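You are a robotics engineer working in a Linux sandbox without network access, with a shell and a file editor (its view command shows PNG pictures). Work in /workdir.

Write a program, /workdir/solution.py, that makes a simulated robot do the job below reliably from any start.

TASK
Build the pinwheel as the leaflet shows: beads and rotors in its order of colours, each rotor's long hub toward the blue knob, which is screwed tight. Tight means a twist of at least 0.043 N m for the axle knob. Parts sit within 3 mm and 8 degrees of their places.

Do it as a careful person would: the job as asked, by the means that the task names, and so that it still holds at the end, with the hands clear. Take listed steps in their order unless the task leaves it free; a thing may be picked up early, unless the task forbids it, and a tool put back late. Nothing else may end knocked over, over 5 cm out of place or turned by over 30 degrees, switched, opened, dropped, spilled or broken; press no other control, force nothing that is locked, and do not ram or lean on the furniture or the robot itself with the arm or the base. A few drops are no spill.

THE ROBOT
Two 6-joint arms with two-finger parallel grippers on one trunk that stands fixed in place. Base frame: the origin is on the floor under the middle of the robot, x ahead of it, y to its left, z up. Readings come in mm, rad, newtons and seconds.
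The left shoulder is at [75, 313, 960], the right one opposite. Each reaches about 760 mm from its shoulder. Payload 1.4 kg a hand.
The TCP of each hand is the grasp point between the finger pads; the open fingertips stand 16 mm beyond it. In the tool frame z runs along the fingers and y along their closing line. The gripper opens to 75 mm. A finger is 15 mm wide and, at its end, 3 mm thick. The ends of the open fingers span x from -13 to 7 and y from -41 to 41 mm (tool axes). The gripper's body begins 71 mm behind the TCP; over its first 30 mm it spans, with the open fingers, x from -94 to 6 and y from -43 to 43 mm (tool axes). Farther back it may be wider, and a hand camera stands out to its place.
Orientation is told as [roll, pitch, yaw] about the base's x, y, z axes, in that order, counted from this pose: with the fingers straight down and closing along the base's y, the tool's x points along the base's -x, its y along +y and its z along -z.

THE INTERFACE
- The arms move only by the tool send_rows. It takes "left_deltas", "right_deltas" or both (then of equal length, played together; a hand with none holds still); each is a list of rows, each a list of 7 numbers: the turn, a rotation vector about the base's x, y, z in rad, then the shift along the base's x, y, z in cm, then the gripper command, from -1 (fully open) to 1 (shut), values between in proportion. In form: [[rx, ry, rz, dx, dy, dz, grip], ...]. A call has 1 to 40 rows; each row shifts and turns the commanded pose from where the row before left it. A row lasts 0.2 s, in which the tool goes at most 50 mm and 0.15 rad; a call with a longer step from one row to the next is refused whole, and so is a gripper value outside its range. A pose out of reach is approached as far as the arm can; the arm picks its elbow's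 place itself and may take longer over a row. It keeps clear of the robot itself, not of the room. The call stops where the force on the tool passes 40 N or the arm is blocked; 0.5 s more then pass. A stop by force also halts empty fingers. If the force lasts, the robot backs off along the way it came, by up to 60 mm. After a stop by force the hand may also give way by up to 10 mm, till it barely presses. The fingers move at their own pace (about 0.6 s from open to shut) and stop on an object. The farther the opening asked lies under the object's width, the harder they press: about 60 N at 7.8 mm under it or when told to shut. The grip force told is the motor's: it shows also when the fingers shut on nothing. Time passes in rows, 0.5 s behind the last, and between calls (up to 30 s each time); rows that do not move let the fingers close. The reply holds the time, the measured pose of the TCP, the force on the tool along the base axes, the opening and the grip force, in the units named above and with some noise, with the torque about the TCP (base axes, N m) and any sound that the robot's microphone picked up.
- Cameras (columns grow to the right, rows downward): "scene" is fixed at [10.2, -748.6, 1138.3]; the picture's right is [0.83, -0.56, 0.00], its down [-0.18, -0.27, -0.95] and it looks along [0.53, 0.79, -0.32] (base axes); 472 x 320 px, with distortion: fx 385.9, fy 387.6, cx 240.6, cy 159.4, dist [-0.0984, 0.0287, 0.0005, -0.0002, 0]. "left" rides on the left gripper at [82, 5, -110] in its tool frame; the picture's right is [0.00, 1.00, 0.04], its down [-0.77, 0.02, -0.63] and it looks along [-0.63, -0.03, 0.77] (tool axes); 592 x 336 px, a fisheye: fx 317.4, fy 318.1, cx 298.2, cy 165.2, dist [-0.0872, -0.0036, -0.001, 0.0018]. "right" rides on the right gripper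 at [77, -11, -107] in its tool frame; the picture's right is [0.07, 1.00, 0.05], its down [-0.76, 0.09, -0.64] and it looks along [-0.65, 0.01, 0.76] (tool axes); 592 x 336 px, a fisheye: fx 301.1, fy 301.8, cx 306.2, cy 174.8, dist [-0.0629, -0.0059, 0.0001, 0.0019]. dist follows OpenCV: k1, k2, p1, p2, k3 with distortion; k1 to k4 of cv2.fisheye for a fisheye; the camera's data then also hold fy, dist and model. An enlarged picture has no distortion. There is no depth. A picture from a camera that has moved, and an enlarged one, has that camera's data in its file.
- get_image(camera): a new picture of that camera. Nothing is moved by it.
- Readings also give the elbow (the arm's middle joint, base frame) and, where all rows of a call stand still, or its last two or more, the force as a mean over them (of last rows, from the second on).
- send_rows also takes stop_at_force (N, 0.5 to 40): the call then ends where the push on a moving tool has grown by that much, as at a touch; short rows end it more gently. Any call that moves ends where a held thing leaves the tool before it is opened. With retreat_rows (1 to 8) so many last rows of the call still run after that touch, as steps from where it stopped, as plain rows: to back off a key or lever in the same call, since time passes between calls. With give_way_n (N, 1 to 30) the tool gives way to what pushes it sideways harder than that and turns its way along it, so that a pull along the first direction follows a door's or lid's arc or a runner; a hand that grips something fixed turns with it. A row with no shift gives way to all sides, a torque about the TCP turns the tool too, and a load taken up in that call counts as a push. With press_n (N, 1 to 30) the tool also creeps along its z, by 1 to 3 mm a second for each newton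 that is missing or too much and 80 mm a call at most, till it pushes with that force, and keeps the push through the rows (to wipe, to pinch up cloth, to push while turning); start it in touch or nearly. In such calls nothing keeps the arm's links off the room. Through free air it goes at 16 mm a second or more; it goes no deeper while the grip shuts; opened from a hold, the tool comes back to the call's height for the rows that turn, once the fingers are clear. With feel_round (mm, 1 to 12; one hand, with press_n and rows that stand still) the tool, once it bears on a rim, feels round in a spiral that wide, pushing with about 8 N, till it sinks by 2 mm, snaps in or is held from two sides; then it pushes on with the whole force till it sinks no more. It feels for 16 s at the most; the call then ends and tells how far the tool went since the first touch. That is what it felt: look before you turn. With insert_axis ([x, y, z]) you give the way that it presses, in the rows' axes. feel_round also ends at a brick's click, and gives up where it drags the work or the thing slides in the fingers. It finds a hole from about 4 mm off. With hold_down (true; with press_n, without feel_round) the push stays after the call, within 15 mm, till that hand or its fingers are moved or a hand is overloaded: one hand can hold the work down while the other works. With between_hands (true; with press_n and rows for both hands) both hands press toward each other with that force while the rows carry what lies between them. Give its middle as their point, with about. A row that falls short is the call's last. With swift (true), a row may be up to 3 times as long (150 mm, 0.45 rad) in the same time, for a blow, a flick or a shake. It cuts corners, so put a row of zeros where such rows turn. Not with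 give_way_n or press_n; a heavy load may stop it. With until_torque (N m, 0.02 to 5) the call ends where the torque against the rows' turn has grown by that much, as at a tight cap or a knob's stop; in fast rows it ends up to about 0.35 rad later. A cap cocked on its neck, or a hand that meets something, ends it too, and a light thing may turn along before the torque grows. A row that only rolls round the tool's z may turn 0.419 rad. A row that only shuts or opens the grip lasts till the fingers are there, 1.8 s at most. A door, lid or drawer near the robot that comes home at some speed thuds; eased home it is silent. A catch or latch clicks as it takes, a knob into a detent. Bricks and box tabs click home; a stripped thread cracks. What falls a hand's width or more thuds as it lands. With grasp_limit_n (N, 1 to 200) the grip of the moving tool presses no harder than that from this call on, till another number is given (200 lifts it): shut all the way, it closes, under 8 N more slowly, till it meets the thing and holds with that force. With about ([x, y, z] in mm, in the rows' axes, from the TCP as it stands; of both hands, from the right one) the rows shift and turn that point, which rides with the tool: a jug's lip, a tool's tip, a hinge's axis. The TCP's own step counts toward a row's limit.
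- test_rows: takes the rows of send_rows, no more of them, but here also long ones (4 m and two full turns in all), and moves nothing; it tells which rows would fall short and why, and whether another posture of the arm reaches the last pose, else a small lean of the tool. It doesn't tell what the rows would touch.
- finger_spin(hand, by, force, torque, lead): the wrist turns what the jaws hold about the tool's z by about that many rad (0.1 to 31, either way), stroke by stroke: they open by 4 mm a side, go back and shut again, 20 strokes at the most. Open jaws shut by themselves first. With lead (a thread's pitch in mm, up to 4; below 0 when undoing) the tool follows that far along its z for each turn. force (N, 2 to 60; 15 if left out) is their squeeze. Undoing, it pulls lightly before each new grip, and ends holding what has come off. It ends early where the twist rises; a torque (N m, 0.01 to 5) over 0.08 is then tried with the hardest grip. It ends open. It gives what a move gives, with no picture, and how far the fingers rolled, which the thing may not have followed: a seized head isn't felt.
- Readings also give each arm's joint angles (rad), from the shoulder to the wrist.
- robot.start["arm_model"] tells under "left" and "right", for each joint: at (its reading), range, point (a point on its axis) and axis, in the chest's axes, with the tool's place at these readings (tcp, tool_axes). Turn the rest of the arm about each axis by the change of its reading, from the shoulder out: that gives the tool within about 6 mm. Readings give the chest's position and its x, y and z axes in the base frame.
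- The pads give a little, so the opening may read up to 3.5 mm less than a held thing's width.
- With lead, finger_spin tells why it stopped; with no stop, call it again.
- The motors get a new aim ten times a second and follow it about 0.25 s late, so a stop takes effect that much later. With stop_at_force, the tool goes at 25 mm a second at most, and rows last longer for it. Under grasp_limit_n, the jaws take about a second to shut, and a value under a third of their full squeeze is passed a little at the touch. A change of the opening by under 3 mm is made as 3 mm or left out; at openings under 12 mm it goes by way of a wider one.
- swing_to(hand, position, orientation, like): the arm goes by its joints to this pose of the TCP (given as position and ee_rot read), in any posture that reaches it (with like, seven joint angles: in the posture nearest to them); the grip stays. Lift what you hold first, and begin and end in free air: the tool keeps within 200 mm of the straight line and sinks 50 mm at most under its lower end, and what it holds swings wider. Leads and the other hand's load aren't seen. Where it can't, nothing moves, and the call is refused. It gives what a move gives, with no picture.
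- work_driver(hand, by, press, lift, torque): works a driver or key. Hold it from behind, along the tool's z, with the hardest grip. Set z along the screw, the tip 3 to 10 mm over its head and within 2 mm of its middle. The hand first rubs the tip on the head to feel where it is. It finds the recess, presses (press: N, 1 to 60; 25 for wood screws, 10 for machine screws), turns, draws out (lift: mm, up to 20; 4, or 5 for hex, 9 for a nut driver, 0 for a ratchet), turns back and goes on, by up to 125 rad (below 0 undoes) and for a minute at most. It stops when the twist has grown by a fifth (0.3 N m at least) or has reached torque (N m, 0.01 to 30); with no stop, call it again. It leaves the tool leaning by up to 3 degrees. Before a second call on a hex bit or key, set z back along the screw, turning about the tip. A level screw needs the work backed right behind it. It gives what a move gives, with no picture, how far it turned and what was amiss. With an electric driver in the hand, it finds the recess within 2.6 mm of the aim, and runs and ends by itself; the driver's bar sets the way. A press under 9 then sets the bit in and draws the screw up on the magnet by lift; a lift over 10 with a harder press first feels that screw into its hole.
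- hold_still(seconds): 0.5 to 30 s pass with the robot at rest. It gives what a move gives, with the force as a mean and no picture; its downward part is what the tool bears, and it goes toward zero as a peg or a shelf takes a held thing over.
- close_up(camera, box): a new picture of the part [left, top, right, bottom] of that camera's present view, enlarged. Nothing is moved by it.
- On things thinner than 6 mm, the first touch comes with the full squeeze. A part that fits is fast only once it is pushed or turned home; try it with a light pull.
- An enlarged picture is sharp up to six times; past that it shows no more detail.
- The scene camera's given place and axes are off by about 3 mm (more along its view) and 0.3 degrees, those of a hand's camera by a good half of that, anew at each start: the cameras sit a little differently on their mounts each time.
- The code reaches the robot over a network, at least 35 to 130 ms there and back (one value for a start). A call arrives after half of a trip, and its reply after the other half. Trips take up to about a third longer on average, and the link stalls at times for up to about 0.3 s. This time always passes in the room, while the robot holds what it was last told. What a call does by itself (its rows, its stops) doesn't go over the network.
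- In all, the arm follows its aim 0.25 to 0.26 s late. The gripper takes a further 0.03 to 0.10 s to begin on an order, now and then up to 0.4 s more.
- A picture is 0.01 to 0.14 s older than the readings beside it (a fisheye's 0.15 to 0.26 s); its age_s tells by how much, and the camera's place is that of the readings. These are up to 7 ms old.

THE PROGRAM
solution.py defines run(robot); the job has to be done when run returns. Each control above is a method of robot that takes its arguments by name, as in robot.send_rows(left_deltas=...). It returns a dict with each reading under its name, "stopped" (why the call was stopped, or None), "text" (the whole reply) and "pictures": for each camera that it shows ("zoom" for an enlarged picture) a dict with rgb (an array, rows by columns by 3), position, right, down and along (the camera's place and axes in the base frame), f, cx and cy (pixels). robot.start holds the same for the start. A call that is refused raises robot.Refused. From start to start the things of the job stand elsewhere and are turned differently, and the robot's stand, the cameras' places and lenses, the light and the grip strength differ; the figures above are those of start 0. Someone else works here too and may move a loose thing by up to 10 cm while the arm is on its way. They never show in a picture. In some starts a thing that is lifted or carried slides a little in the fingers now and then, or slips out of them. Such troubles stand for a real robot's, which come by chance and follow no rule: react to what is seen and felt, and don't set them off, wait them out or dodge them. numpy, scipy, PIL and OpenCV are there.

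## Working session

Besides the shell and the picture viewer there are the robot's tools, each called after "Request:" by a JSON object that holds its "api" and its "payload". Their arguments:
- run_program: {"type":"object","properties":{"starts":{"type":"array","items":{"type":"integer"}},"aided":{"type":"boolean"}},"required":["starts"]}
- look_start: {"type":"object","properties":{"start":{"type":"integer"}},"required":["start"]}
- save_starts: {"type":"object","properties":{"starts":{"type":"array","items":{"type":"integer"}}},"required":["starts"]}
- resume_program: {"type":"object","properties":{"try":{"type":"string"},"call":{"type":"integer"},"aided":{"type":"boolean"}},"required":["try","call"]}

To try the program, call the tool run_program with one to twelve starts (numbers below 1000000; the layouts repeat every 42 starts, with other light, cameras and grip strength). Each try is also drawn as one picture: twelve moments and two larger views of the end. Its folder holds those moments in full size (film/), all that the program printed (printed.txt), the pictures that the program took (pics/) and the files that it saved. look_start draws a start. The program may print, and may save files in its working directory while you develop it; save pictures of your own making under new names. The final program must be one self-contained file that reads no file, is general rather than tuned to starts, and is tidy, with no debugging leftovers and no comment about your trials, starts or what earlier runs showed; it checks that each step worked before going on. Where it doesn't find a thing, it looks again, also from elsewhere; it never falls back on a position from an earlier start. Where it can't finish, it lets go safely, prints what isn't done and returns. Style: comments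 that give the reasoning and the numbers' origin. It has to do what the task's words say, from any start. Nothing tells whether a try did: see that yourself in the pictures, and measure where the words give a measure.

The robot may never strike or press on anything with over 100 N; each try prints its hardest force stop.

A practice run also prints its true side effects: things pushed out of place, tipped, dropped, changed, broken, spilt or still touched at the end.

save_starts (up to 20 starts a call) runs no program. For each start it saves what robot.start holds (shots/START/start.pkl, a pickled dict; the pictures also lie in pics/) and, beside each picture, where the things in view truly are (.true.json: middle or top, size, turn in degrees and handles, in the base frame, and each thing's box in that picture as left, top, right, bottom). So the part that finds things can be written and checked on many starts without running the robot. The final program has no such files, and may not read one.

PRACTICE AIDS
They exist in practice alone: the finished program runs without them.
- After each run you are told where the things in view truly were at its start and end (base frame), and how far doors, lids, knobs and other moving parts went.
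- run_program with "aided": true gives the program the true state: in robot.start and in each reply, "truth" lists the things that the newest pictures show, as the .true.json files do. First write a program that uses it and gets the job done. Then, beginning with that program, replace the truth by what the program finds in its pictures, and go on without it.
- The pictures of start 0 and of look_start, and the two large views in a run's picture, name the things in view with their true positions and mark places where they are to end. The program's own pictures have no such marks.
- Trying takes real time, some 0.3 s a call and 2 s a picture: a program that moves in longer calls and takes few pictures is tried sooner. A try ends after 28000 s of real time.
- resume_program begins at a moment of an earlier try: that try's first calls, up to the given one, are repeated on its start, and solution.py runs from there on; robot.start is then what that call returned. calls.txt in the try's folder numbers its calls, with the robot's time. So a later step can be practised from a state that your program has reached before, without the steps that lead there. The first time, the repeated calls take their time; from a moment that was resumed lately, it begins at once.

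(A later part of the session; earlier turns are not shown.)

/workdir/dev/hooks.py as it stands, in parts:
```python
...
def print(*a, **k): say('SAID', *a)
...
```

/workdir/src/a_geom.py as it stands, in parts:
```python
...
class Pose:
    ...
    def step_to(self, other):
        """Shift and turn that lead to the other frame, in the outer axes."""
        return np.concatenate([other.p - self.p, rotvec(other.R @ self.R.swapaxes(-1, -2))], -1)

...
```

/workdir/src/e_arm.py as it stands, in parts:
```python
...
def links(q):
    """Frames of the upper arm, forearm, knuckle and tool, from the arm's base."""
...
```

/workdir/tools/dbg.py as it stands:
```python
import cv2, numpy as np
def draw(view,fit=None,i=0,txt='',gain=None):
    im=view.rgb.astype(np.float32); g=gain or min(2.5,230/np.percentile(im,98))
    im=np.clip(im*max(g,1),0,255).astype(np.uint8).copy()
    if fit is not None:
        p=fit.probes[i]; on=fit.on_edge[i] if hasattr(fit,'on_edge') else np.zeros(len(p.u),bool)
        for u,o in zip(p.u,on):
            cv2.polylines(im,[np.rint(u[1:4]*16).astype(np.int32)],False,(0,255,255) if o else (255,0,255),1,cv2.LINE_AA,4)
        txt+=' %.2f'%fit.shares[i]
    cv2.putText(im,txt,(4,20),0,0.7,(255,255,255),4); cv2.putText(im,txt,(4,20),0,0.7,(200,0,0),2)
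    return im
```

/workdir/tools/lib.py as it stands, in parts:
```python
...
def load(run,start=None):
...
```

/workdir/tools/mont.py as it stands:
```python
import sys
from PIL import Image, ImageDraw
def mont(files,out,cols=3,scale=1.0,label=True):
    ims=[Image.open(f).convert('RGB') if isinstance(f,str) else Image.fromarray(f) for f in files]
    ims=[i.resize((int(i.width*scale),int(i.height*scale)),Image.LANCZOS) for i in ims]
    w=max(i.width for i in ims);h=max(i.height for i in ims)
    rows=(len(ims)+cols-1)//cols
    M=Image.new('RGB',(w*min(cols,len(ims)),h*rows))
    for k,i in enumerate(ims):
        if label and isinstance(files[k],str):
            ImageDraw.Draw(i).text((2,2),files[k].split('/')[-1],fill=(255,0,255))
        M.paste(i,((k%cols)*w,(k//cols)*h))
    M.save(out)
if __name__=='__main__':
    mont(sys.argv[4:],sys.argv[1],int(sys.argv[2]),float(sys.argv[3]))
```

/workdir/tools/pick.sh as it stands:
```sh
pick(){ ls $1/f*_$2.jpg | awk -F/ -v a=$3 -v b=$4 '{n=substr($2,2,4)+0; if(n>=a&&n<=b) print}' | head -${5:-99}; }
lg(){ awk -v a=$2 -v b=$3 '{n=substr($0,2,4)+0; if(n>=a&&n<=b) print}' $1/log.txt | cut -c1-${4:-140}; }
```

Request:
{"api": "run_program", "payload": {"starts": [175,168,181,211,214,215,217,218,220,222,224,228]}}

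```text
start 175: the program ran to its end; ended at 1761 s after 734 calls; force stops 0; side effects: none; picture: runs/057_start175/film.png
truly, at the start (base frame, mm): pinwheel foot middle [587.0, -46.0, 756.0], turned -60.0 degrees; square stick middle [462.0, 116.0, 757.0], turned 88.0 degrees; axle block middle [464.0, 168.0, 762.0], turned -81.0 degrees; pinwheel rotor middle [586.0, -267.0, 758.0], turned 19.0 degrees; large bead middle [601.0, 277.0, 755.0], turned 150.0 degrees; pinwheel rotor middle [459.0, -364.0, 758.0], turned 104.0 degrees; large bead middle [433.0, 272.0, 761.0], turned 114.0 degrees; pinwheel rotor middle [447.0, -234.0, 758.0], turned -113.0 degrees; large bead middle [298.0, 187.0, 755.0], turned 136.0 degrees; axle spacer middle [316.0, 118.0, 745.0], turned -30.0 degrees; axle spacer middle [350.0, 114.0, 751.0], turned 31.0 degrees; axle knob middle [650.0, -360.0, 753.0], turned -129.0 degrees; stick parts tray middle [454.0, 191.0, 752.0], turned -81.0 degrees; rotor tray middle [540.0, -310.0, 749.0], turned -91.0 degrees
truly, at the end (base frame, mm): pinwheel foot middle [588.0, -46.0, 756.0], turned -60.0 degrees; square stick middle [586.0, -46.0, 837.0], turned 120.0 degrees; axle block middle [542.0, -73.0, 922.0], turned -60.0 degrees; pinwheel rotor middle [556.0, -65.0, 925.0], turned -60.0 degrees; large bead middle [587.0, -47.0, 842.0], turned 76.0 degrees; pinwheel rotor middle [535.0, -77.0, 923.0], turned 30.0 degrees; large bead middle [587.0, -46.0, 814.0], turned 126.0 degrees; pinwheel rotor middle [513.0, -89.0, 922.0], turned -63.0 degrees; large bead middle [588.0, -46.0, 785.0], turned 128.0 degrees; axle spacer middle [499.0, -98.0, 921.0], turned 118.0 degrees; axle knob middle [489.0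, -103.0, 921.0], turned 127.0 degrees; rotor tray middle [540.0, -310.0, 749.0], turned -91.0 degrees; stick parts tray middle [454.0, 191.0, 752.0], turned -81.0 degrees
[733 1752] SAID The pinwheel is built and its knob is tight.

start 168: the program ran to its end; ended at 1952 s after 802 calls; force stops 0; side effects: none; picture: runs/057_start168/film.png
truly, at the start (base frame, mm): pinwheel foot middle [577.0, -6.0, 760.0], turned -73.0 degrees; square stick middle [519.0, 154.0, 761.0], turned 106.0 degrees; axle block middle [531.0, 223.0, 763.0], turned -85.0 degrees; pinwheel rotor middle [562.0, -191.0, 763.0], turned 127.0 degrees; large bead middle [682.0, 378.0, 759.0], turned 26.0 degrees; pinwheel rotor middle [450.0, -319.0, 763.0], turned 27.0 degrees; large bead middle [543.0, 331.0, 764.0], turned 100.0 degrees; pinwheel rotor middle [414.0, -187.0, 763.0], turned 144.0 degrees; large bead middle [535.0, 425.0, 759.0], turned -146.0 degrees; axle spacer middle [489.0, 265.0, 754.0], turned 93.0 degrees; axle spacer middle [415.0, 263.0, 754.0], turned 145.0 degrees; axle knob middle [570.0, -360.0, 757.0], turned -179.0 degrees; rotor tray middle [518.0, -262.0, 752.0], turned -84.0 degrees; stick parts tray middle [523.0, 246.0, 754.0], turned -85.0 degrees
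truly, at the end (base frame, mm): pinwheel foot middle [577.0, -6.0, 760.0], turned -73.0 degrees; square stick middle [576.0, -8.0, 844.0], turned -163.0 degrees; axle block middle [525.0, -24.0, 932.0], turned -73.0 degrees; pinwheel rotor middle [542.0, -19.0, 935.0], turned 136.0 degrees; large bead middle [576.0, -8.0, 849.0], turned -27.0 degrees; pinwheel rotor middle [518.0, -26.0, 933.0], turned -76.0 degrees; large bead middle [576.0, -7.0, 820.0], turned 110.0 degrees; pinwheel rotor middle [493.0, -34.0, 932.0], turned -69.0 degrees; large bead middle [577.0, -7.0, 790.0], turned 178.0 degrees; axle spacer middle [558.0, -14.0, 936.0], turned -77.0 degrees; axle spacer middle [477.0, -38.0, 931.0], turned -74.0 degrees; axle knob middle [465.0, -42.0, 931.0], turned -75.0 degrees; rotor tray middle [518.0, -262.0, 752.0], turned -84.0 degrees; stick parts tray middle [523.0, 246.0, 754.0], turned -85.0 degrees
[360  776] SAID the brown block isn't seen at the wooden stick; starting that step afresh
[398  876] SAID the brown block isn't seen at the wooden stick; starting that step afresh
[801 1944] SAID The pinwheel is built and its knob is tight.

start 181: the program ran to its end; ended at 1811 s after 738 calls; force stops 0; side effects: none; picture: runs/057_start181/film.png
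truly, at the start (base frame, mm): pinwheel foot middle [459.0, -72.0, 748.0], turned -82.0 degrees; square stick middle [419.0, 102.0, 747.0], turned 93.0 degrees; axle block middle [431.0, 186.0, 751.0], turned 120.0 degrees; pinwheel rotor middle [444.0, -280.0, 750.0], turned 149.0 degrees; large bead middle [586.0, 213.0, 747.0], turned -96.0 degrees; pinwheel rotor middle [299.0, -408.0, 750.0], turned -149.0 degrees; large bead middle [428.0, 388.0, 747.0], turned 94.0 degrees; pinwheel rotor middle [339.0, -225.0, 750.0], turned 61.0 degrees; large bead middle [388.0, 315.0, 751.0], turned -46.0 degrees; axle spacer middle [337.0, 168.0, 742.0], turned -77.0 degrees; axle spacer middle [282.0, 213.0, 737.0], turned 139.0 degrees; axle knob middle [507.0, -442.0, 744.0], turned -21.0 degrees; stick parts tray middle [431.0, 206.0, 742.0], turned -96.0 degrees; rotor tray middle [383.0, -320.0, 740.0], turned -94.0 degrees
truly, at the end (base frame, mm): pinwheel foot middle [457.0, -73.0, 748.0], turned -82.0 degrees; square stick middle [456.0, -71.0, 829.0], turned 98.0 degrees; axle block middle [448.0, -20.0, 913.0], turned -172.0 degrees; pinwheel rotor middle [450.0, -36.0, 916.0], turned -175.0 degrees; large bead middle [456.0, -71.0, 833.0], turned -169.0 degrees; pinwheel rotor middle [446.0, -11.0, 915.0], turned 8.0 degrees; large bead middle [456.0, -71.0, 805.0], turned -57.0 degrees; pinwheel rotor middle [443.0, 13.0, 913.0], turned -168.0 degrees; large bead middle [456.0, -72.0, 777.0], turned -177.0 degrees; axle spacer middle [452.0, -52.0, 917.0], turned -170.0 degrees; axle spacer middle [441.0, 29.0, 913.0], turned -177.0 degrees; axle knob middle [439.0, 40.0, 913.0], turned -1.0 degrees; rotor tray middle [383.0, -320.0, 740.0], turned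 -94.0 degrees; stick parts tray middle [432.0, 205.0, 742.0], turned -95.0 degrees
[457 1015] SAID the white rotor isn't where it was; starting that step afresh
[737 1807] SAID The pinwheel is built and its knob is tight.

start 211: the program ran to its end; ended at 1860 s after 743 calls; force stops 0; side effects: none; picture: runs/057_start211/film.png
truly, at the start (base frame, mm): pinwheel foot middle [411.0, -30.0, 757.0], turned -44.0 degrees; square stick middle [382.0, 133.0, 757.0], turned 93.0 degrees; axle block middle [382.0, 176.0, 762.0], turned -76.0 degrees; pinwheel rotor middle [527.0, -226.0, 760.0], turned 8.0 degrees; large bead middle [407.0, 261.0, 761.0], turned -143.0 degrees; pinwheel rotor middle [446.0, -392.0, 760.0], turned -55.0 degrees; large bead middle [283.0, 374.0, 756.0], turned 47.0 degrees; pinwheel rotor middle [361.0, -264.0, 760.0], turned -94.0 degrees; large bead middle [277.0, 292.0, 761.0], turned 120.0 degrees; axle spacer middle [209.0, 195.0, 746.0], turned 92.0 degrees; axle spacer middle [350.0, 224.0, 751.0], turned 178.0 degrees; axle knob middle [514.0, -351.0, 754.0], turned -178.0 degrees; stick parts tray middle [369.0, 200.0, 752.0], turned -76.0 degrees; rotor tray middle [486.0, -308.0, 749.0], turned -79.0 degrees; pinwheel leaflet middle [713.0, 53.0, 874.0], turned -73.0 degrees
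truly, at the end (base frame, mm): pinwheel foot middle [412.0, -30.0, 757.0], turned -44.0 degrees; square stick middle [412.0, -32.0, 842.0], turned 46.0 degrees; axle block middle [375.0, -72.0, 931.0], turned -44.0 degrees; pinwheel rotor middle [387.0, -59.0, 934.0], turned -44.0 degrees; large bead middle [412.0, -32.0, 847.0], turned -133.0 degrees; pinwheel rotor middle [369.0, -78.0, 932.0], turned 140.0 degrees; large bead middle [412.0, -31.0, 818.0], turned -85.0 degrees; pinwheel rotor middle [351.0, -97.0, 931.0], turned -63.0 degrees; large bead middle [412.0, -31.0, 788.0], turned 158.0 degrees; axle spacer middle [339.0, -109.0, 930.0], turned -40.0 degrees; axle knob middle [331.0, -117.0, 930.0], turned -44.0 degrees; rotor tray middle [486.0, -308.0, 749.0], turned -79.0 degrees; stick parts tray middle [369.0, 200.0, 752.0], turned -76.0 degrees
[742 1852] SAID The pinwheel is built and its knob is tight.

start 214: the program ran to its end; ended at 1705 s after 671 calls; force stops 0; side effects: none; picture: runs/057_start214/film.png
truly, at the start (base frame, mm): pinwheel foot middle [524.0, 51.0, 759.0], turned 148.0 degrees; square stick middle [447.0, 201.0, 761.0], turned 89.0 degrees; axle block middle [470.0, 267.0, 763.0], turned -93.0 degrees; pinwheel rotor middle [611.0, -199.0, 761.0], turned -46.0 degrees; large bead middle [653.0, 364.0, 758.0], turned 50.0 degrees; pinwheel rotor middle [472.0, -254.0, 761.0], turned 136.0 degrees; large bead middle [387.0, 458.0, 758.0], turned 19.0 degrees; pinwheel rotor middle [484.0, -138.0, 761.0], turned 148.0 degrees; large bead middle [477.0, 469.0, 758.0], turned -113.0 degrees; axle spacer middle [364.0, 288.0, 753.0], turned -25.0 degrees; axle spacer middle [363.0, 250.0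, 753.0], turned 15.0 degrees; axle knob middle [634.0, -292.0, 755.0], turned -82.0 degrees; stick parts tray middle [465.0, 292.0, 754.0], turned -93.0 degrees; rotor tray middle [558.0, -243.0, 751.0], turned -91.0 degrees
truly, at the end (base frame, mm): pinwheel foot middle [525.0, 50.0, 759.0], turned 148.0 degrees; square stick middle [525.0, 49.0, 841.0], turned 58.0 degrees; axle block middle [497.0, 4.0, 926.0], turned -32.0 degrees; pinwheel rotor middle [506.0, 18.0, 929.0], turned 148.0 degrees; large bead middle [526.0, 49.0, 846.0], turned 13.0 degrees; pinwheel rotor middle [493.0, -3.0, 928.0], turned -28.0 degrees; large bead middle [526.0, 49.0, 817.0], turned -93.0 degrees; pinwheel rotor middle [480.0, -24.0, 927.0], turned -28.0 degrees; large bead middle [525.0, 50.0, 788.0], turned 172.0 degrees; axle spacer middle [471.0, -39.0, 926.0], turned 146.0 degrees; axle knob middle [464.0, -48.0, 926.0], turned 125.0 degrees; stick parts tray middle [465.0, 292.0, 754.0], turned -93.0 degrees; rotor tray middle [558.0, -243.0, 751.0], turned -91.0 degrees
truly, parts that move: brown carton back bottom flap turns from 90 (shut) to 0 (open) degrees: 0 at the start, 0 to 0 on the way, 0 at the end
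[670 1700] SAID The pinwheel is built and its knob is tight.

start 215: the program ran to its end; ended at 1806 s after 764 calls; force stops 0; side effects: none; picture: runs/057_start215/film.png
truly, at the start (base frame, mm): pinwheel foot middle [485.0, 85.0, 751.0], turned -21.0 degrees; square stick middle [477.0, 258.0, 753.0], turned -81.0 degrees; axle block middle [476.0, 310.0, 755.0], turned -80.0 degrees; pinwheel rotor middle [562.0, -120.0, 754.0], turned -2.0 degrees; large bead middle [541.0, 414.0, 755.0], turned -31.0 degrees; pinwheel rotor middle [446.0, -262.0, 754.0], turned -19.0 degrees; large bead middle [348.0, 496.0, 750.0], turned 144.0 degrees; pinwheel rotor middle [414.0, -131.0, 754.0], turned -108.0 degrees; large bead middle [428.0, 506.0, 750.0], turned 77.0 degrees; axle spacer middle [383.0, 347.0, 745.0], turned -131.0 degrees; axle spacer middle [395.0, 279.0, 745.0], turned -42.0 degrees; axle knob middle [745.0, -259.0, 743.0], turned -21.0 degrees; stick parts tray middle [465.0, 334.0, 746.0], turned -80.0 degrees; rotor tray middle [537.0, -202.0, 744.0], turned -76.0 degrees
truly, at the end (base frame, mm): pinwheel foot middle [484.0, 85.0, 751.0], turned -21.0 degrees; square stick middle [484.0, 83.0, 833.0], turned -111.0 degrees; axle block middle [467.0, 34.0, 918.0], turned -21.0 degrees; pinwheel rotor middle [472.0, 49.0, 921.0], turned 160.0 degrees; large bead middle [486.0, 83.0, 838.0], turned -66.0 degrees; pinwheel rotor middle [463.0, 26.0, 919.0], turned -20.0 degrees; large bead middle [485.0, 84.0, 809.0], turned 28.0 degrees; pinwheel rotor middle [455.0, 3.0, 918.0], turned -23.0 degrees; large bead middle [485.0, 84.0, 781.0], turned 54.0 degrees; axle spacer middle [449.0, -13.0, 917.0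], turned 147.0 degrees; axle spacer middle [478.0, 65.0, 922.0], turned -25.0 degrees; axle knob middle [445.0, -23.0, 917.0], turned -16.0 degrees; stick parts tray middle [465.0, 334.0, 746.0], turned -80.0 degrees; rotor tray middle [536.0, -202.0, 744.0], turned -76.0 degrees
[763 1801] SAID The pinwheel is built and its knob is tight.

start 217: the program ran to its end; ended at 1989 s after 821 calls; force stops 0; side effects: none; picture: runs/057_start217/film.png
truly, at the start (base frame, mm): pinwheel foot middle [587.0, -46.0, 756.0], turned -60.0 degrees; square stick middle [462.0, 116.0, 757.0], turned 88.0 degrees; axle block middle [464.0, 168.0, 762.0], turned -81.0 degrees; pinwheel rotor middle [586.0, -267.0, 758.0], turned 19.0 degrees; large bead middle [601.0, 277.0, 755.0], turned 150.0 degrees; pinwheel rotor middle [459.0, -364.0, 758.0], turned 104.0 degrees; large bead middle [433.0, 272.0, 761.0], turned 114.0 degrees; pinwheel rotor middle [447.0, -234.0, 758.0], turned -113.0 degrees; large bead middle [298.0, 187.0, 755.0], turned 136.0 degrees; axle spacer middle [316.0, 118.0, 745.0], turned -30.0 degrees; axle spacer middle [350.0, 114.0, 751.0], turned 31.0 degrees; axle knob middle [650.0, -360.0, 753.0], turned -129.0 degrees; rotor tray middle [540.0, -310.0, 749.0], turned -91.0 degrees; stick parts tray middle [454.0, 191.0, 752.0], turned -81.0 degrees
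truly, at the end (base frame, mm): pinwheel foot middle [587.0, -46.0, 756.0], turned -60.0 degrees; square stick middle [586.0, -47.0, 837.0], turned 120.0 degrees; axle block middle [542.0, -74.0, 921.0], turned -60.0 degrees; pinwheel rotor middle [556.0, -66.0, 925.0], turned -59.0 degrees; large bead middle [586.0, -47.0, 842.0], turned 81.0 degrees; pinwheel rotor middle [534.0, -78.0, 923.0], turned -92.0 degrees; large bead middle [587.0, -47.0, 814.0], turned 144.0 degrees; pinwheel rotor middle [513.0, -90.0, 922.0], turned -63.0 degrees; large bead middle [587.0, -46.0, 785.0], turned 116.0 degrees; axle spacer middle [499.0, -99.0, 921.0], turned 103.0 degrees; axle spacer middle [570.0, -58.0, 925.0], turned 119.0 degrees; axle knob middle [489.0, -104.0, 921.0], turned -64.0 degrees; rotor tray middle [540.0, -310.0, 749.0], turned -91.0 degrees; stick parts tray middle [454.0, 191.0, 752.0], turned -81.0 degrees
[380  848] SAID the brown block isn't seen at the wooden stick; starting that step afresh
[820 1981] SAID The pinwheel is built and its knob is tight.

start 218: the program ran to its end; ended at 1918 s after 804 calls; force stops 0; side effects: none; picture: runs/057_start218/film.png
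truly, at the start (base frame, mm): pinwheel foot middle [571.0, -159.0, 758.0], turned -23.0 degrees; square stick middle [462.0, -7.0, 759.0], turned 79.0 degrees; axle block middle [479.0, 72.0, 763.0], turned -92.0 degrees; pinwheel rotor middle [479.0, -412.0, 760.0], turned -60.0 degrees; large bead middle [575.0, 130.0, 763.0], turned -14.0 degrees; pinwheel rotor middle [317.0, -511.0, 760.0], turned 8.0 degrees; large bead middle [510.0, 266.0, 757.0], turned 1.0 degrees; pinwheel rotor middle [358.0, -378.0, 760.0], turned 160.0 degrees; large bead middle [449.0, 280.0, 757.0], turned 55.0 degrees; axle spacer middle [372.0, 46.0, 752.0], turned -123.0 degrees; axle spacer middle [404.0, 171.0, 752.0], turned 37.0 degrees; axle knob middle [506.0, -560.0, 754.0], turned -66.0 degrees; stick parts tray middle [473.0, 97.0, 753.0], turned -92.0 degrees; rotor tray middle [418.0, -443.0, 749.0], turned -103.0 degrees; pinwheel leaflet middle [768.0, -140.0, 875.0], turned -91.0 degrees
truly, at the end (base frame, mm): pinwheel foot middle [571.0, -159.0, 758.0], turned -23.0 degrees; square stick middle [571.0, -161.0, 844.0], turned -113.0 degrees; axle block middle [550.0, -212.0, 933.0], turned -23.0 degrees; pinwheel rotor middle [557.0, -196.0, 936.0], turned 161.0 degrees; large bead middle [571.0, -161.0, 849.0], turned -69.0 degrees; pinwheel rotor middle [547.0, -220.0, 935.0], turned 155.0 degrees; large bead middle [571.0, -160.0, 819.0], turned -148.0 degrees; pinwheel rotor middle [537.0, -244.0, 933.0], turned -23.0 degrees; large bead middle [571.0, -160.0, 789.0], turned -50.0 degrees; axle spacer middle [530.0, -260.0, 932.0], turned 159.0 degrees; axle spacer middle [564.0, -180.0, 937.0], turned -23.0 degrees; axle knob middle [525.0, -270.0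, 932.0], turned 157.0 degrees; rotor tray middle [418.0, -443.0, 749.0], turned -103.0 degrees; stick parts tray middle [474.0, 97.0, 753.0], turned -92.0 degrees
[394  863] SAID the brown block isn't seen at the wooden stick; starting that step afresh
[803 1912] SAID The pinwheel is built and its knob is tight.

start 220: the program ran to its end; ended at 1952 s after 775 calls; force stops 0; side effects: none; picture: runs/057_start220/film.png
truly, at the start (base frame, mm): pinwheel foot middle [465.0, -66.0, 763.0], turned -148.0 degrees; square stick middle [401.0, 138.0, 764.0], turned -71.0 degrees; axle block middle [385.0, 205.0, 766.0], turned -71.0 degrees; pinwheel rotor middle [508.0, -251.0, 764.0], turned -41.0 degrees; large bead middle [495.0, 400.0, 762.0], turned 50.0 degrees; pinwheel rotor middle [407.0, -419.0, 764.0], turned 152.0 degrees; large bead middle [374.0, 281.0, 766.0], turned 140.0 degrees; pinwheel rotor middle [366.0, -309.0, 765.0], turned -43.0 degrees; large bead middle [316.0, 401.0, 762.0], turned 54.0 degrees; axle spacer middle [244.0, 237.0, 756.0], turned 156.0 degrees; axle spacer middle [269.0, 160.0, 756.0], turned 2.0 degrees; axle knob middle [658.0, -280.0, 754.0], turned -131.0 degrees; stick parts tray middle [370.0, 228.0, 756.0], turned -71.0 degrees; rotor tray middle [478.0, -320.0, 754.0], turned -78.0 degrees; pinwheel leaflet middle [720.0, 64.0, 879.0], turned -80.0 degrees
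truly, at the end (base frame, mm): pinwheel foot middle [464.0, -65.0, 763.0], turned -148.0 degrees; square stick middle [463.0, -64.0, 848.0], turned -148.0 degrees; axle block middle [434.0, -18.0, 936.0], turned -148.0 degrees; pinwheel rotor middle [442.0, -32.0, 940.0], turned 30.0 degrees; large bead middle [462.0, -64.0, 853.0], turned -56.0 degrees; pinwheel rotor middle [429.0, -10.0, 938.0], turned 34.0 degrees; large bead middle [463.0, -64.0, 823.0], turned 160.0 degrees; pinwheel rotor middle [416.0, 12.0, 937.0], turned 28.0 degrees; large bead middle [464.0, -64.0, 793.0], turned -97.0 degrees; axle spacer middle [452.0, -47.0, 941.0], turned 14.0 degrees; axle spacer middle [406.0, 27.0, 936.0], turned -162.0 degrees; axle knob middle [400.0, 37.0, 936.0], turned -144.0 degrees; rotor tray middle [478.0, -320.0, 754.0], turned -78.0 degrees; stick parts tray middle [370.0, 227.0, 756.0], turned -71.0 degrees
[359  804] SAID the yellow spacer has turned too far in the fingers; starting that step afresh
[774 1944] SAID The pinwheel is built and its knob is tight.

start 222: the program ran to its end; ended at 1836 s after 782 calls; force stops 0; side effects: none; picture: runs/057_start222/film.png
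truly, at the start (base frame, mm): pinwheel foot middle [379.0, -117.0, 753.0], turned 127.0 degrees; square stick middle [407.0, 47.0, 755.0], turned 95.0 degrees; axle block middle [393.0, 108.0, 758.0], turned 94.0 degrees; pinwheel rotor middle [427.0, -400.0, 755.0], turned -137.0 degrees; large bead middle [324.0, 201.0, 757.0], turned 158.0 degrees; pinwheel rotor middle [297.0, -462.0, 755.0], turned 66.0 degrees; large bead middle [249.0, 265.0, 752.0], turned 75.0 degrees; pinwheel rotor middle [301.0, -302.0, 755.0], turned -29.0 degrees; large bead middle [487.0, 150.0, 757.0], turned 48.0 degrees; axle spacer middle [370.0, 194.0, 747.0], turned -43.0 degrees; axle spacer middle [304.0, 114.0, 747.0], turned 119.0 degrees; axle knob middle [520.0, -536.0, 744.0], turned -148.0 degrees; stick parts tray middle [400.0, 125.0, 747.0], turned -92.0 degrees; rotor tray middle [360.0, -403.0, 745.0], turned -97.0 degrees; pinwheel leaflet middle [664.0, -142.0, 870.0], turned -90.0 degrees
truly, at the end (base frame, mm): pinwheel foot middle [379.0, -117.0, 753.0], turned 127.0 degrees; square stick middle [377.0, -116.0, 835.0], turned -143.0 degrees; axle block middle [345.0, -75.0, 921.0], turned -143.0 degrees; pinwheel rotor middle [354.0, -88.0, 924.0], turned 18.0 degrees; large bead middle [378.0, -116.0, 840.0], turned 132.0 degrees; pinwheel rotor middle [339.0, -68.0, 923.0], turned -159.0 degrees; large bead middle [378.0, -116.0, 811.0], turned 101.0 degrees; pinwheel rotor middle [324.0, -48.0, 921.0], turned -139.0 degrees; large bead middle [378.0, -117.0, 782.0], turned -49.0 degrees; axle spacer middle [364.0, -101.0, 925.0], turned 40.0 degrees; axle spacer middle [314.0, -35.0, 920.0], turned 38.0 degrees; axle knob middle [307.0, -26.0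, 920.0], turned -147.0 degrees; rotor tray middle [360.0, -403.0, 745.0], turned -97.0 degrees; stick parts tray middle [398.0, 126.0, 747.0], turned -92.0 degrees
[781 1830] SAID The pinwheel is built and its knob is tight.

start 224: the program ran to its end; ended at 1873 s after 790 calls; force stops 0; side effects: none; picture: runs/057_start224/film.png
truly, at the start (base frame, mm): pinwheel foot middle [399.0, -72.0, 749.0], turned -38.0 degrees; square stick middle [351.0, 112.0, 751.0], turned 97.0 degrees; axle block middle [349.0, 178.0, 754.0], turned -83.0 degrees; pinwheel rotor middle [453.0, -252.0, 751.0], turned -74.0 degrees; large bead middle [475.0, 372.0, 748.0], turned 7.0 degrees; pinwheel rotor middle [446.0, -387.0, 751.0], turned 130.0 degrees; large bead middle [346.0, 279.0, 753.0], turned -72.0 degrees; pinwheel rotor middle [348.0, -288.0, 751.0], turned 71.0 degrees; large bead middle [309.0, 374.0, 748.0], turned 105.0 degrees; axle spacer middle [223.0, 254.0, 743.0], turned 26.0 degrees; axle spacer middle [270.0, 128.0, 743.0], turned 100.0 degrees; axle knob middle [537.0, -369.0, 745.0], turned -121.0 degrees; stick parts tray middle [339.0, 203.0, 743.0], turned -83.0 degrees; rotor tray middle [423.0, -315.0, 741.0], turned -76.0 degrees; pinwheel leaflet middle [685.0, 27.0, 866.0], turned -76.0 degrees
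truly, at the end (base frame, mm): pinwheel foot middle [397.0, -70.0, 749.0], turned -39.0 degrees; square stick middle [396.0, -72.0, 833.0], turned 51.0 degrees; axle block middle [363.0, -114.0, 921.0], turned -39.0 degrees; pinwheel rotor middle [373.0, -102.0, 925.0], turned -143.0 degrees; large bead middle [397.0, -73.0, 838.0], turned -86.0 degrees; pinwheel rotor middle [357.0, -122.0, 923.0], turned 146.0 degrees; large bead middle [396.0, -72.0, 809.0], turned -40.0 degrees; pinwheel rotor middle [341.0, -142.0, 922.0], turned 137.0 degrees; large bead middle [396.0, -71.0, 779.0], turned -11.0 degrees; axle spacer middle [330.0, -155.0, 921.0], turned 139.0 degrees; axle knob middle [323.0, -164.0, 921.0], turned -38.0 degrees; rotor tray middle [423.0, -315.0, 741.0], turned -76.0 degrees; stick parts tray middle [339.0, 201.0, 743.0], turned -82.0 degrees
[789 1868] SAID The pinwheel is built and its knob is tight.

start 228: the program ran to its end; ended at 1798 s after 780 calls; force stops 0; side effects: none; picture: runs/057_start228/film.png
truly, at the start (base frame, mm): pinwheel foot middle [512.0, 55.0, 753.0], turned 167.0 degrees; square stick middle [460.0, 211.0, 756.0], turned 100.0 degrees; axle block middle [473.0, 275.0, 758.0], turned -80.0 degrees; pinwheel rotor middle [577.0, -155.0, 755.0], turned -80.0 degrees; large bead middle [614.0, 417.0, 752.0], turned 161.0 degrees; pinwheel rotor middle [484.0, -306.0, 755.0], turned 112.0 degrees; large bead middle [387.0, 462.0, 752.0], turned 55.0 degrees; pinwheel rotor middle [441.0, -160.0, 755.0], turned -6.0 degrees; large bead middle [391.0, 390.0, 757.0], turned 41.0 degrees; axle spacer middle [325.0, 201.0, 742.0], turned -51.0 degrees; axle spacer middle [392.0,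 243.0, 747.0], turned -135.0 degrees; axle knob middle [659.0, -250.0, 750.0], turned 133.0 degrees; stick parts tray middle [462.0, 298.0, 748.0], turned -80.0 degrees; rotor tray middle [552.0, -216.0, 746.0], turned -80.0 degrees
truly, at the end (base frame, mm): pinwheel foot middle [513.0, 55.0, 753.0], turned 167.0 degrees; square stick middle [513.0, 54.0, 833.0], turned 167.0 degrees; axle block middle [503.0, 4.0, 916.0], turned -13.0 degrees; pinwheel rotor middle [507.0, 19.0, 919.0], turned -13.0 degrees; large bead middle [513.0, 54.0, 837.0], turned 122.0 degrees; pinwheel rotor middle [501.0, -5.0, 918.0], turned -9.0 degrees; large bead middle [513.0, 54.0, 810.0], turned 78.0 degrees; pinwheel rotor middle [496.0, -28.0, 916.0], turned 167.0 degrees; large bead middle [513.0, 55.0, 782.0], turned -70.0 degrees; axle spacer middle [492.0, -44.0, 915.0], turned -173.0 degrees; axle knob middle [490.0, -54.0, 915.0], turned 174.0 degrees; stick parts tray middle [462.0, 298.0, 748.0], turned -80.0 degrees; rotor tray middle [552.0, -215.0, 746.0], turned -80.0 degrees
[779 1794] SAID The pinwheel is built and its knob is tight.
```

```bash
cd /workdir/runs && grep -H "resync\|farther on\|TEXT\|STOPPED" 057_*/log.txt | grep -v "torque" | cut -c1-170 | head -40; source ../tools/pick.sh; lg 057_start168 325 425; lg 057_start217 340 410;  lg 057_start218 355 420
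```

```text
057_start168/log.txt:[417  925]   resync right [ -1.6  15.4 -30.7  33.7   7.   -5.1]
057_start168/log.txt:[418  928]   resync right [  0.5  -2.4  15.  -20.4  -4.9   5.4]
057_start181/log.txt:[650 1476]   resync left [  0.9  -6.6  24.3 -40.8 -13.6 -40.3]
057_start181/log.txt:[652 1487]   resync left [ -3.1   4.8   0.5 -21.4  10.7   9.1]
057_start181/log.txt:[718 1766]   resync left [  3.7   7.1 -22.9  60.8  -9.9  36.9]
057_start181/log.txt:[720 1770]   resync left [0. 0. 0. 0. 0. 0.]
057_start181/log.txt:[721 1773]   resync left [ -0.6 -10.6   3.6 -28.9  24.7  15. ]
057_start181/log.txt:[723 1776]   resync left [ 2.2  1.  -0.3  9.4 -5.1 -3.5]
057_start181/log.txt:[724 1778]   resync left [ -2.2 -10.8   8.2 -28.   15.5 -12.2]
057_start215/log.txt:[614 1342]   resync right [ -0.6  30.3 -56.7  43.2   5.1  17.8]
057_start215/log.txt:[617 1345]   resync right [  1.2 -21.6  52.5 -38.5  -7.4   7. ]
057_start217/log.txt:[251  576]   resync left [  0.3  22.9 -43.9  33.6  10.7 -14.6]
057_start217/log.txt:[252  579]   resync left [ -0.4 -22.7  55.5 -45.7  -1.5  -7.5]
057_start217/log.txt:[259  594]   resync left [  0.  -19.4  42.7  -8.2  -0.2  -0.4]
057_start217/log.txt:[278  632]   resync left [ -3.2  16.1 -31.8  -0.7  21.3  -9.3]
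057_start217/log.txt:[299  682]   resync left [ -0.7 -31.9  48.1 -19.6   1.7   2.1]
057_start217/log.txt:[437  976]   resync left [ -4.2  25.8 -16.3  -9.8 -10.8 -12.9]
057_start217/log.txt:[539 1175]   resync left [ 17.3 -13.6   6.9  16.   -2.   23.1]
057_start217/log.txt:[561 1229]   resync left [  0.5  21.2 -34.   24.9 -14.6   8. ]
057_start220/log.txt:[755 1902]   resync left [  5.8 -17.2  -2.1  42.3  -5.6  43.9]
057_start220/log.txt:[757 1905]   resync left [0. 0. 0. 0. 0. 0.]
057_start220/log.txt:[758 1909]   resync left [ -2.2 -10.2   2.   27.   18.1  30.6]
057_start220/log.txt:[760 1912]   resync left [-1.4 -5.3 -0.2  5.3 -6.6 10.1]
057_start220/log.txt:[761 1915]   resync left [ -2.7 -11.5   0.1  36.4  11.5  31.5]
057_start220/log.txt:[773 1944]   resync left [  1.   25.2 -18.4  67.9 -18.6  56.4]
057_start222/log.txt:[762 1790]   resync left [ 10.3 -29.7 -10.   53.8  -8.2  30.9]
057_start222/log.txt:[764 1795]   resync left [0. 0. 0. 0. 0. 0.]
057_start222/log.txt:[765 1797]   resync left [-2.1 -0.9 -0.7  8.4 18.1 36.9]
057_start222/log.txt:[767 1800]   resync left [-0.2 -4.7 -3.   6.6 -8.2  0.7]
057_start222/log.txt:[768 1803]   resync left [-4.6 -6.9  2.1 25.1 18.4 17.6]
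057_start222/log.txt:[780 1830]   resync left [  2.1  25.8 -30.8  54.2 -20.3  21.3]
057_start224/log.txt:[670 1470]   resync right [ 15.6   0.4   1.  -16.8 -35.2 -11.5]
057_start224/log.txt:[672 1480]   resync right [ -4.4  12.8   0.4  10.7  36.7 -10. ]
[329  709] picked brown block left [ 3.7  0.  23.7] [-0.3  0.  -0.9] w 24.8 25.4 cost 0.9
[342  735] picked brown block right [ 8.5  0.  22.2] [-0.7  0.  -0.7] w 24.6 25.4 cost 4.2
[360  776] SAID the brown block isn't seen at the wooden stick; starting that step afresh
[378  825] picked brown block right [ 5.4  0.  22.4] [-0.7  0.  -0.7] w 24.6 25.4 cost 4.3
[398  876] SAID the brown block isn't seen at the wooden stick; starting that step afresh
[416  920] picked brown block right [ 8.9  0.  22.3] [-0.7  0.  -0.7] w 24.6 25.4 cost 4.2
[417  925]   resync right [ -1.6  15.4 -30.7  33.7   7.   -5.1]
[418  928]   resync right [  0.5  -2.4  15.  -20.4  -4.9   5.4]
[344  769] picked brown block left [ 3.7  0.  24. ] [-0.4 -0.  -0.9] w 23.6 24.6 cost 0.9
[358  799] picked brown block right [ 8.6 -0.  22.4] [-0.7 -0.  -0.8] w 23.6 24.6 cost 3.5
[380  848] SAID the brown block isn't seen at the wooden stick; starting that step afresh
[397  897] picked brown block right [ 8.   0.  22.1] [-0.7  0.  -0.8] w 23.6 24.6 cost 3.5
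[410  924]   measured host [0.2 0.2 0.6] [-0.1 -0.  -0. ] grasp [ 0.6 -0.9 -1.2] [ 0.8 -1.3 -0.1]
[356  782] picked brown block right [ 7.6  0.  22.3] [-0.7 -0.  -0.7] w 25.2 25.9 cost 3.0
[365  804]   measured host [ 0.7 -0.4  0.1] [0.3 0.1 0. ] grasp [-1.4 -0.2  1.4] [ 0.8 -1.7 -0.2]
[374  814]   glance [-8.6 -4.3 -8.7] believed [ 0.3  0.5 -4.5]
[374  814]      stir
[377  822]   glance [-10.2  -5.   -8.6] believed [-1.4 -0.8 -3.8]
[394  863] SAID the brown block isn't seen at the wooden stick; starting that step afresh
[411  912] picked brown block right [ 8. -0. 23.] [-0.7 -0.  -0.8] w 25.2 25.9 cost 3.6
```

```bash
cd /workdir && cat > /tmp/t12.py <<'EOF'
exec(open('/workdir/tools/lib.py').read())
for d in sorted(glob.glob('/workdir/runs/057_start*')):
    L=pickle.load(open(d+'/log.pkl','rb')); W=L['wrench']
    ns=[int(l[1:4]) for l in open(d+'/log.txt') if 'resync' in l]
    for n,side,st,aim,read,w in W:
        if n in ns and not st:
            s=links(read)[3].step_to(links(aim)[3]); print(d[-3:],n,side,s[:3].round(1),(s[3:]*1000).round(),'elbow %.2f'%read[2],'F',w.round(1))
EOF
python /tmp/t12.py; cd runs; source ../tools/pick.sh; python ../tools/mont.py /tmp/m.jpg 4 0.55 $(pick 057_start168 Block 343 360 4) $(pick 057_start168 Block 379 398 2) $(pick 057_start217 Block 359 380 3) $(pick 057_start218 Block 364 394 3)
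```

```text
168 417 right [-1.  -0.6 -1.5] [-9. 17.  7.] elbow 0.96 F [-6.5 -3.8 -2.1 -0.  -0.  -0. ]
168 418 right [ 1.2  0.4 -1.6] [ 5. -7. -7.] elbow 1.01 F [ 0.5 -0.4  0.6 -0.   0.   0. ]
181 650 left [-2.3  0.4  0.8] [-10.  20.   0.] elbow 1.48 F [-0.5  0.2  1.3  0.  -0.1  0. ]
181 652 left [ 1.7 -0.4  2.6] [ -1. -24.   6.] elbow 2.53 F [1.2 0.1 1.7 0.  0.1 0. ]
181 718 left [-0.3  1.6  2.2] [-6. 10. -4.] elbow 1.54 F [-4.4 -1.   1.   0.  -0.1  0. ]
181 721 left [ 5.8 -0.3  0.5] [ 10. -54.  10.] elbow 1.68 F [ 4.5  0.  -1.9 -0.   0.2 -0.1]
181 723 left [-0.9  1.   0.5] [-2. 14.  0.] elbow 1.57 F [-3.3  0.   1.2  0.1 -0.1  0. ]
181 724 left [ 2.4 -0.9  1.5] [  7. -21.   8.] elbow 1.67 F [ 4.   0.8 -0.9 -0.   0.   0. ]
215 614 right [-0.5  1.2 -3.7] [16. 17. -9.] elbow 0.64 F [-9.9 -0.1  1.6 -0.1 -0.   0. ]
215 617 right [-0.8 -0.1 -0.9] [ 1. -8. -9.] elbow 0.55 F [-8.3 -0.2  0.9 -0.   0.1  0. ]
217 251 left [ 1.1  0.9 -1.5] [ 6. 16. 18.] elbow 0.78 F [-6.8  3.  -2.8 -0.1 -0.1 -0. ]
217 252 left [-0.9 -0.4 -1.6] [-11.  -6.   3.] elbow 0.78 F [-7.3  3.7 -1.5  0.1  0.1  0. ]
217 259 left [-4.8  2.6 -3.9] [ 7. 14.  0.] elbow 0.77 F [ 3.7 -2.5  1.  -0.  -0.  -0. ]
217 278 left [ 6.8 -1.7  1.9] [  4. -19.  17.] elbow 1.01 F [-5.4  2.1  0.3  0.   0.  -0. ]
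217 299 left [-3.6  1.9  2.9] [ 0. -5. -1.] elbow 0.76 F [ 6.8 -3.9  0.9 -0.  -0.   0. ]
217 437 left [ 2.5 -5.4 -5.4] [-9.  5.  9.] elbow 1.79 F [ 0.7 -0.3  1.9  0.1  0.  -0. ]
217 539 left [-7.7  3.7  1.2] [ 3. 10. -5.] elbow 1.48 F [ 0.2 -0.1 -2.1 -0.1 -0.1 -0. ]
217 561 left [ 3.7 -1.1  1.5] [-13.   9.  -1.] elbow 1.34 F [ 0.9  0.7  1.7  0.  -0.  -0. ]
220 755 left [1.4 1.9 0.2] [ 13. -21.   1.] elbow 2.39 F [-0.8 -1.   3.3  0.   0.  -0. ]
220 758 left [ 1.6 -0.  -1.6] [ 14. -12.  14.] elbow 2.41 F [ 0.9  0.4  0.2 -0.1  0.  -0.1]
220 760 left [-1.3 -0.4  0.9] [  2. -10.  -8.] elbow 2.39 F [-2.2  0.3  1.6  0.1  0.   0. ]
220 761 left [ 0.5 -0.2 -1.6] [15. -7.  6.] elbow 2.41 F [ 3.6 -0.7 -3.3 -0.  -0.  -0. ]
220 773 left [1.7 0.5 1.6] [-18.  20.   5.] elbow 1.98 F [-3.  -1.1  0.4  0.1 -0.1 -0. ]
222 762 left [3.9 1.7 3.2] [ 12. -18.   0.] elbow 2.64 F [-1.1  0.   2.1  0.1  0.   0. ]
222 765 left [ 3.   0.3 -2.7] [ 15. -32.  10.] elbow 2.63 F [-0.6 -0.2  0.7 -0.1  0.1 -0. ]
222 767 left [-0.8 -0.4  1.4] [-1. -1. -8.] elbow 2.64 F [-2.2  0.5  3.4  0.   0.   0. ]
222 768 left [ 0.3  0.5 -3.4] [18. -2. 11.] elbow 2.63 F [ 0.  -0.5 -4.5 -0.  -0.  -0. ]
222 780 left [ 0.6 -0.1 -0.2] [ -8.  34. -12.] elbow 2.17 F [-3.3  0.4  2.2  0.1 -0.1  0. ]
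224 670 right [ 2.5 -0.8  3.4] [-12. -26. -14.] elbow 2.97 F [ 2.  -1.   1.7  0.   0.1  0. ]
224 672 right [-2.5  0.9  2.6] [36.  9.  8.] elbow 2.44 F [-2.2  1.4  0.7 -0.1  0.  -0. ]
```

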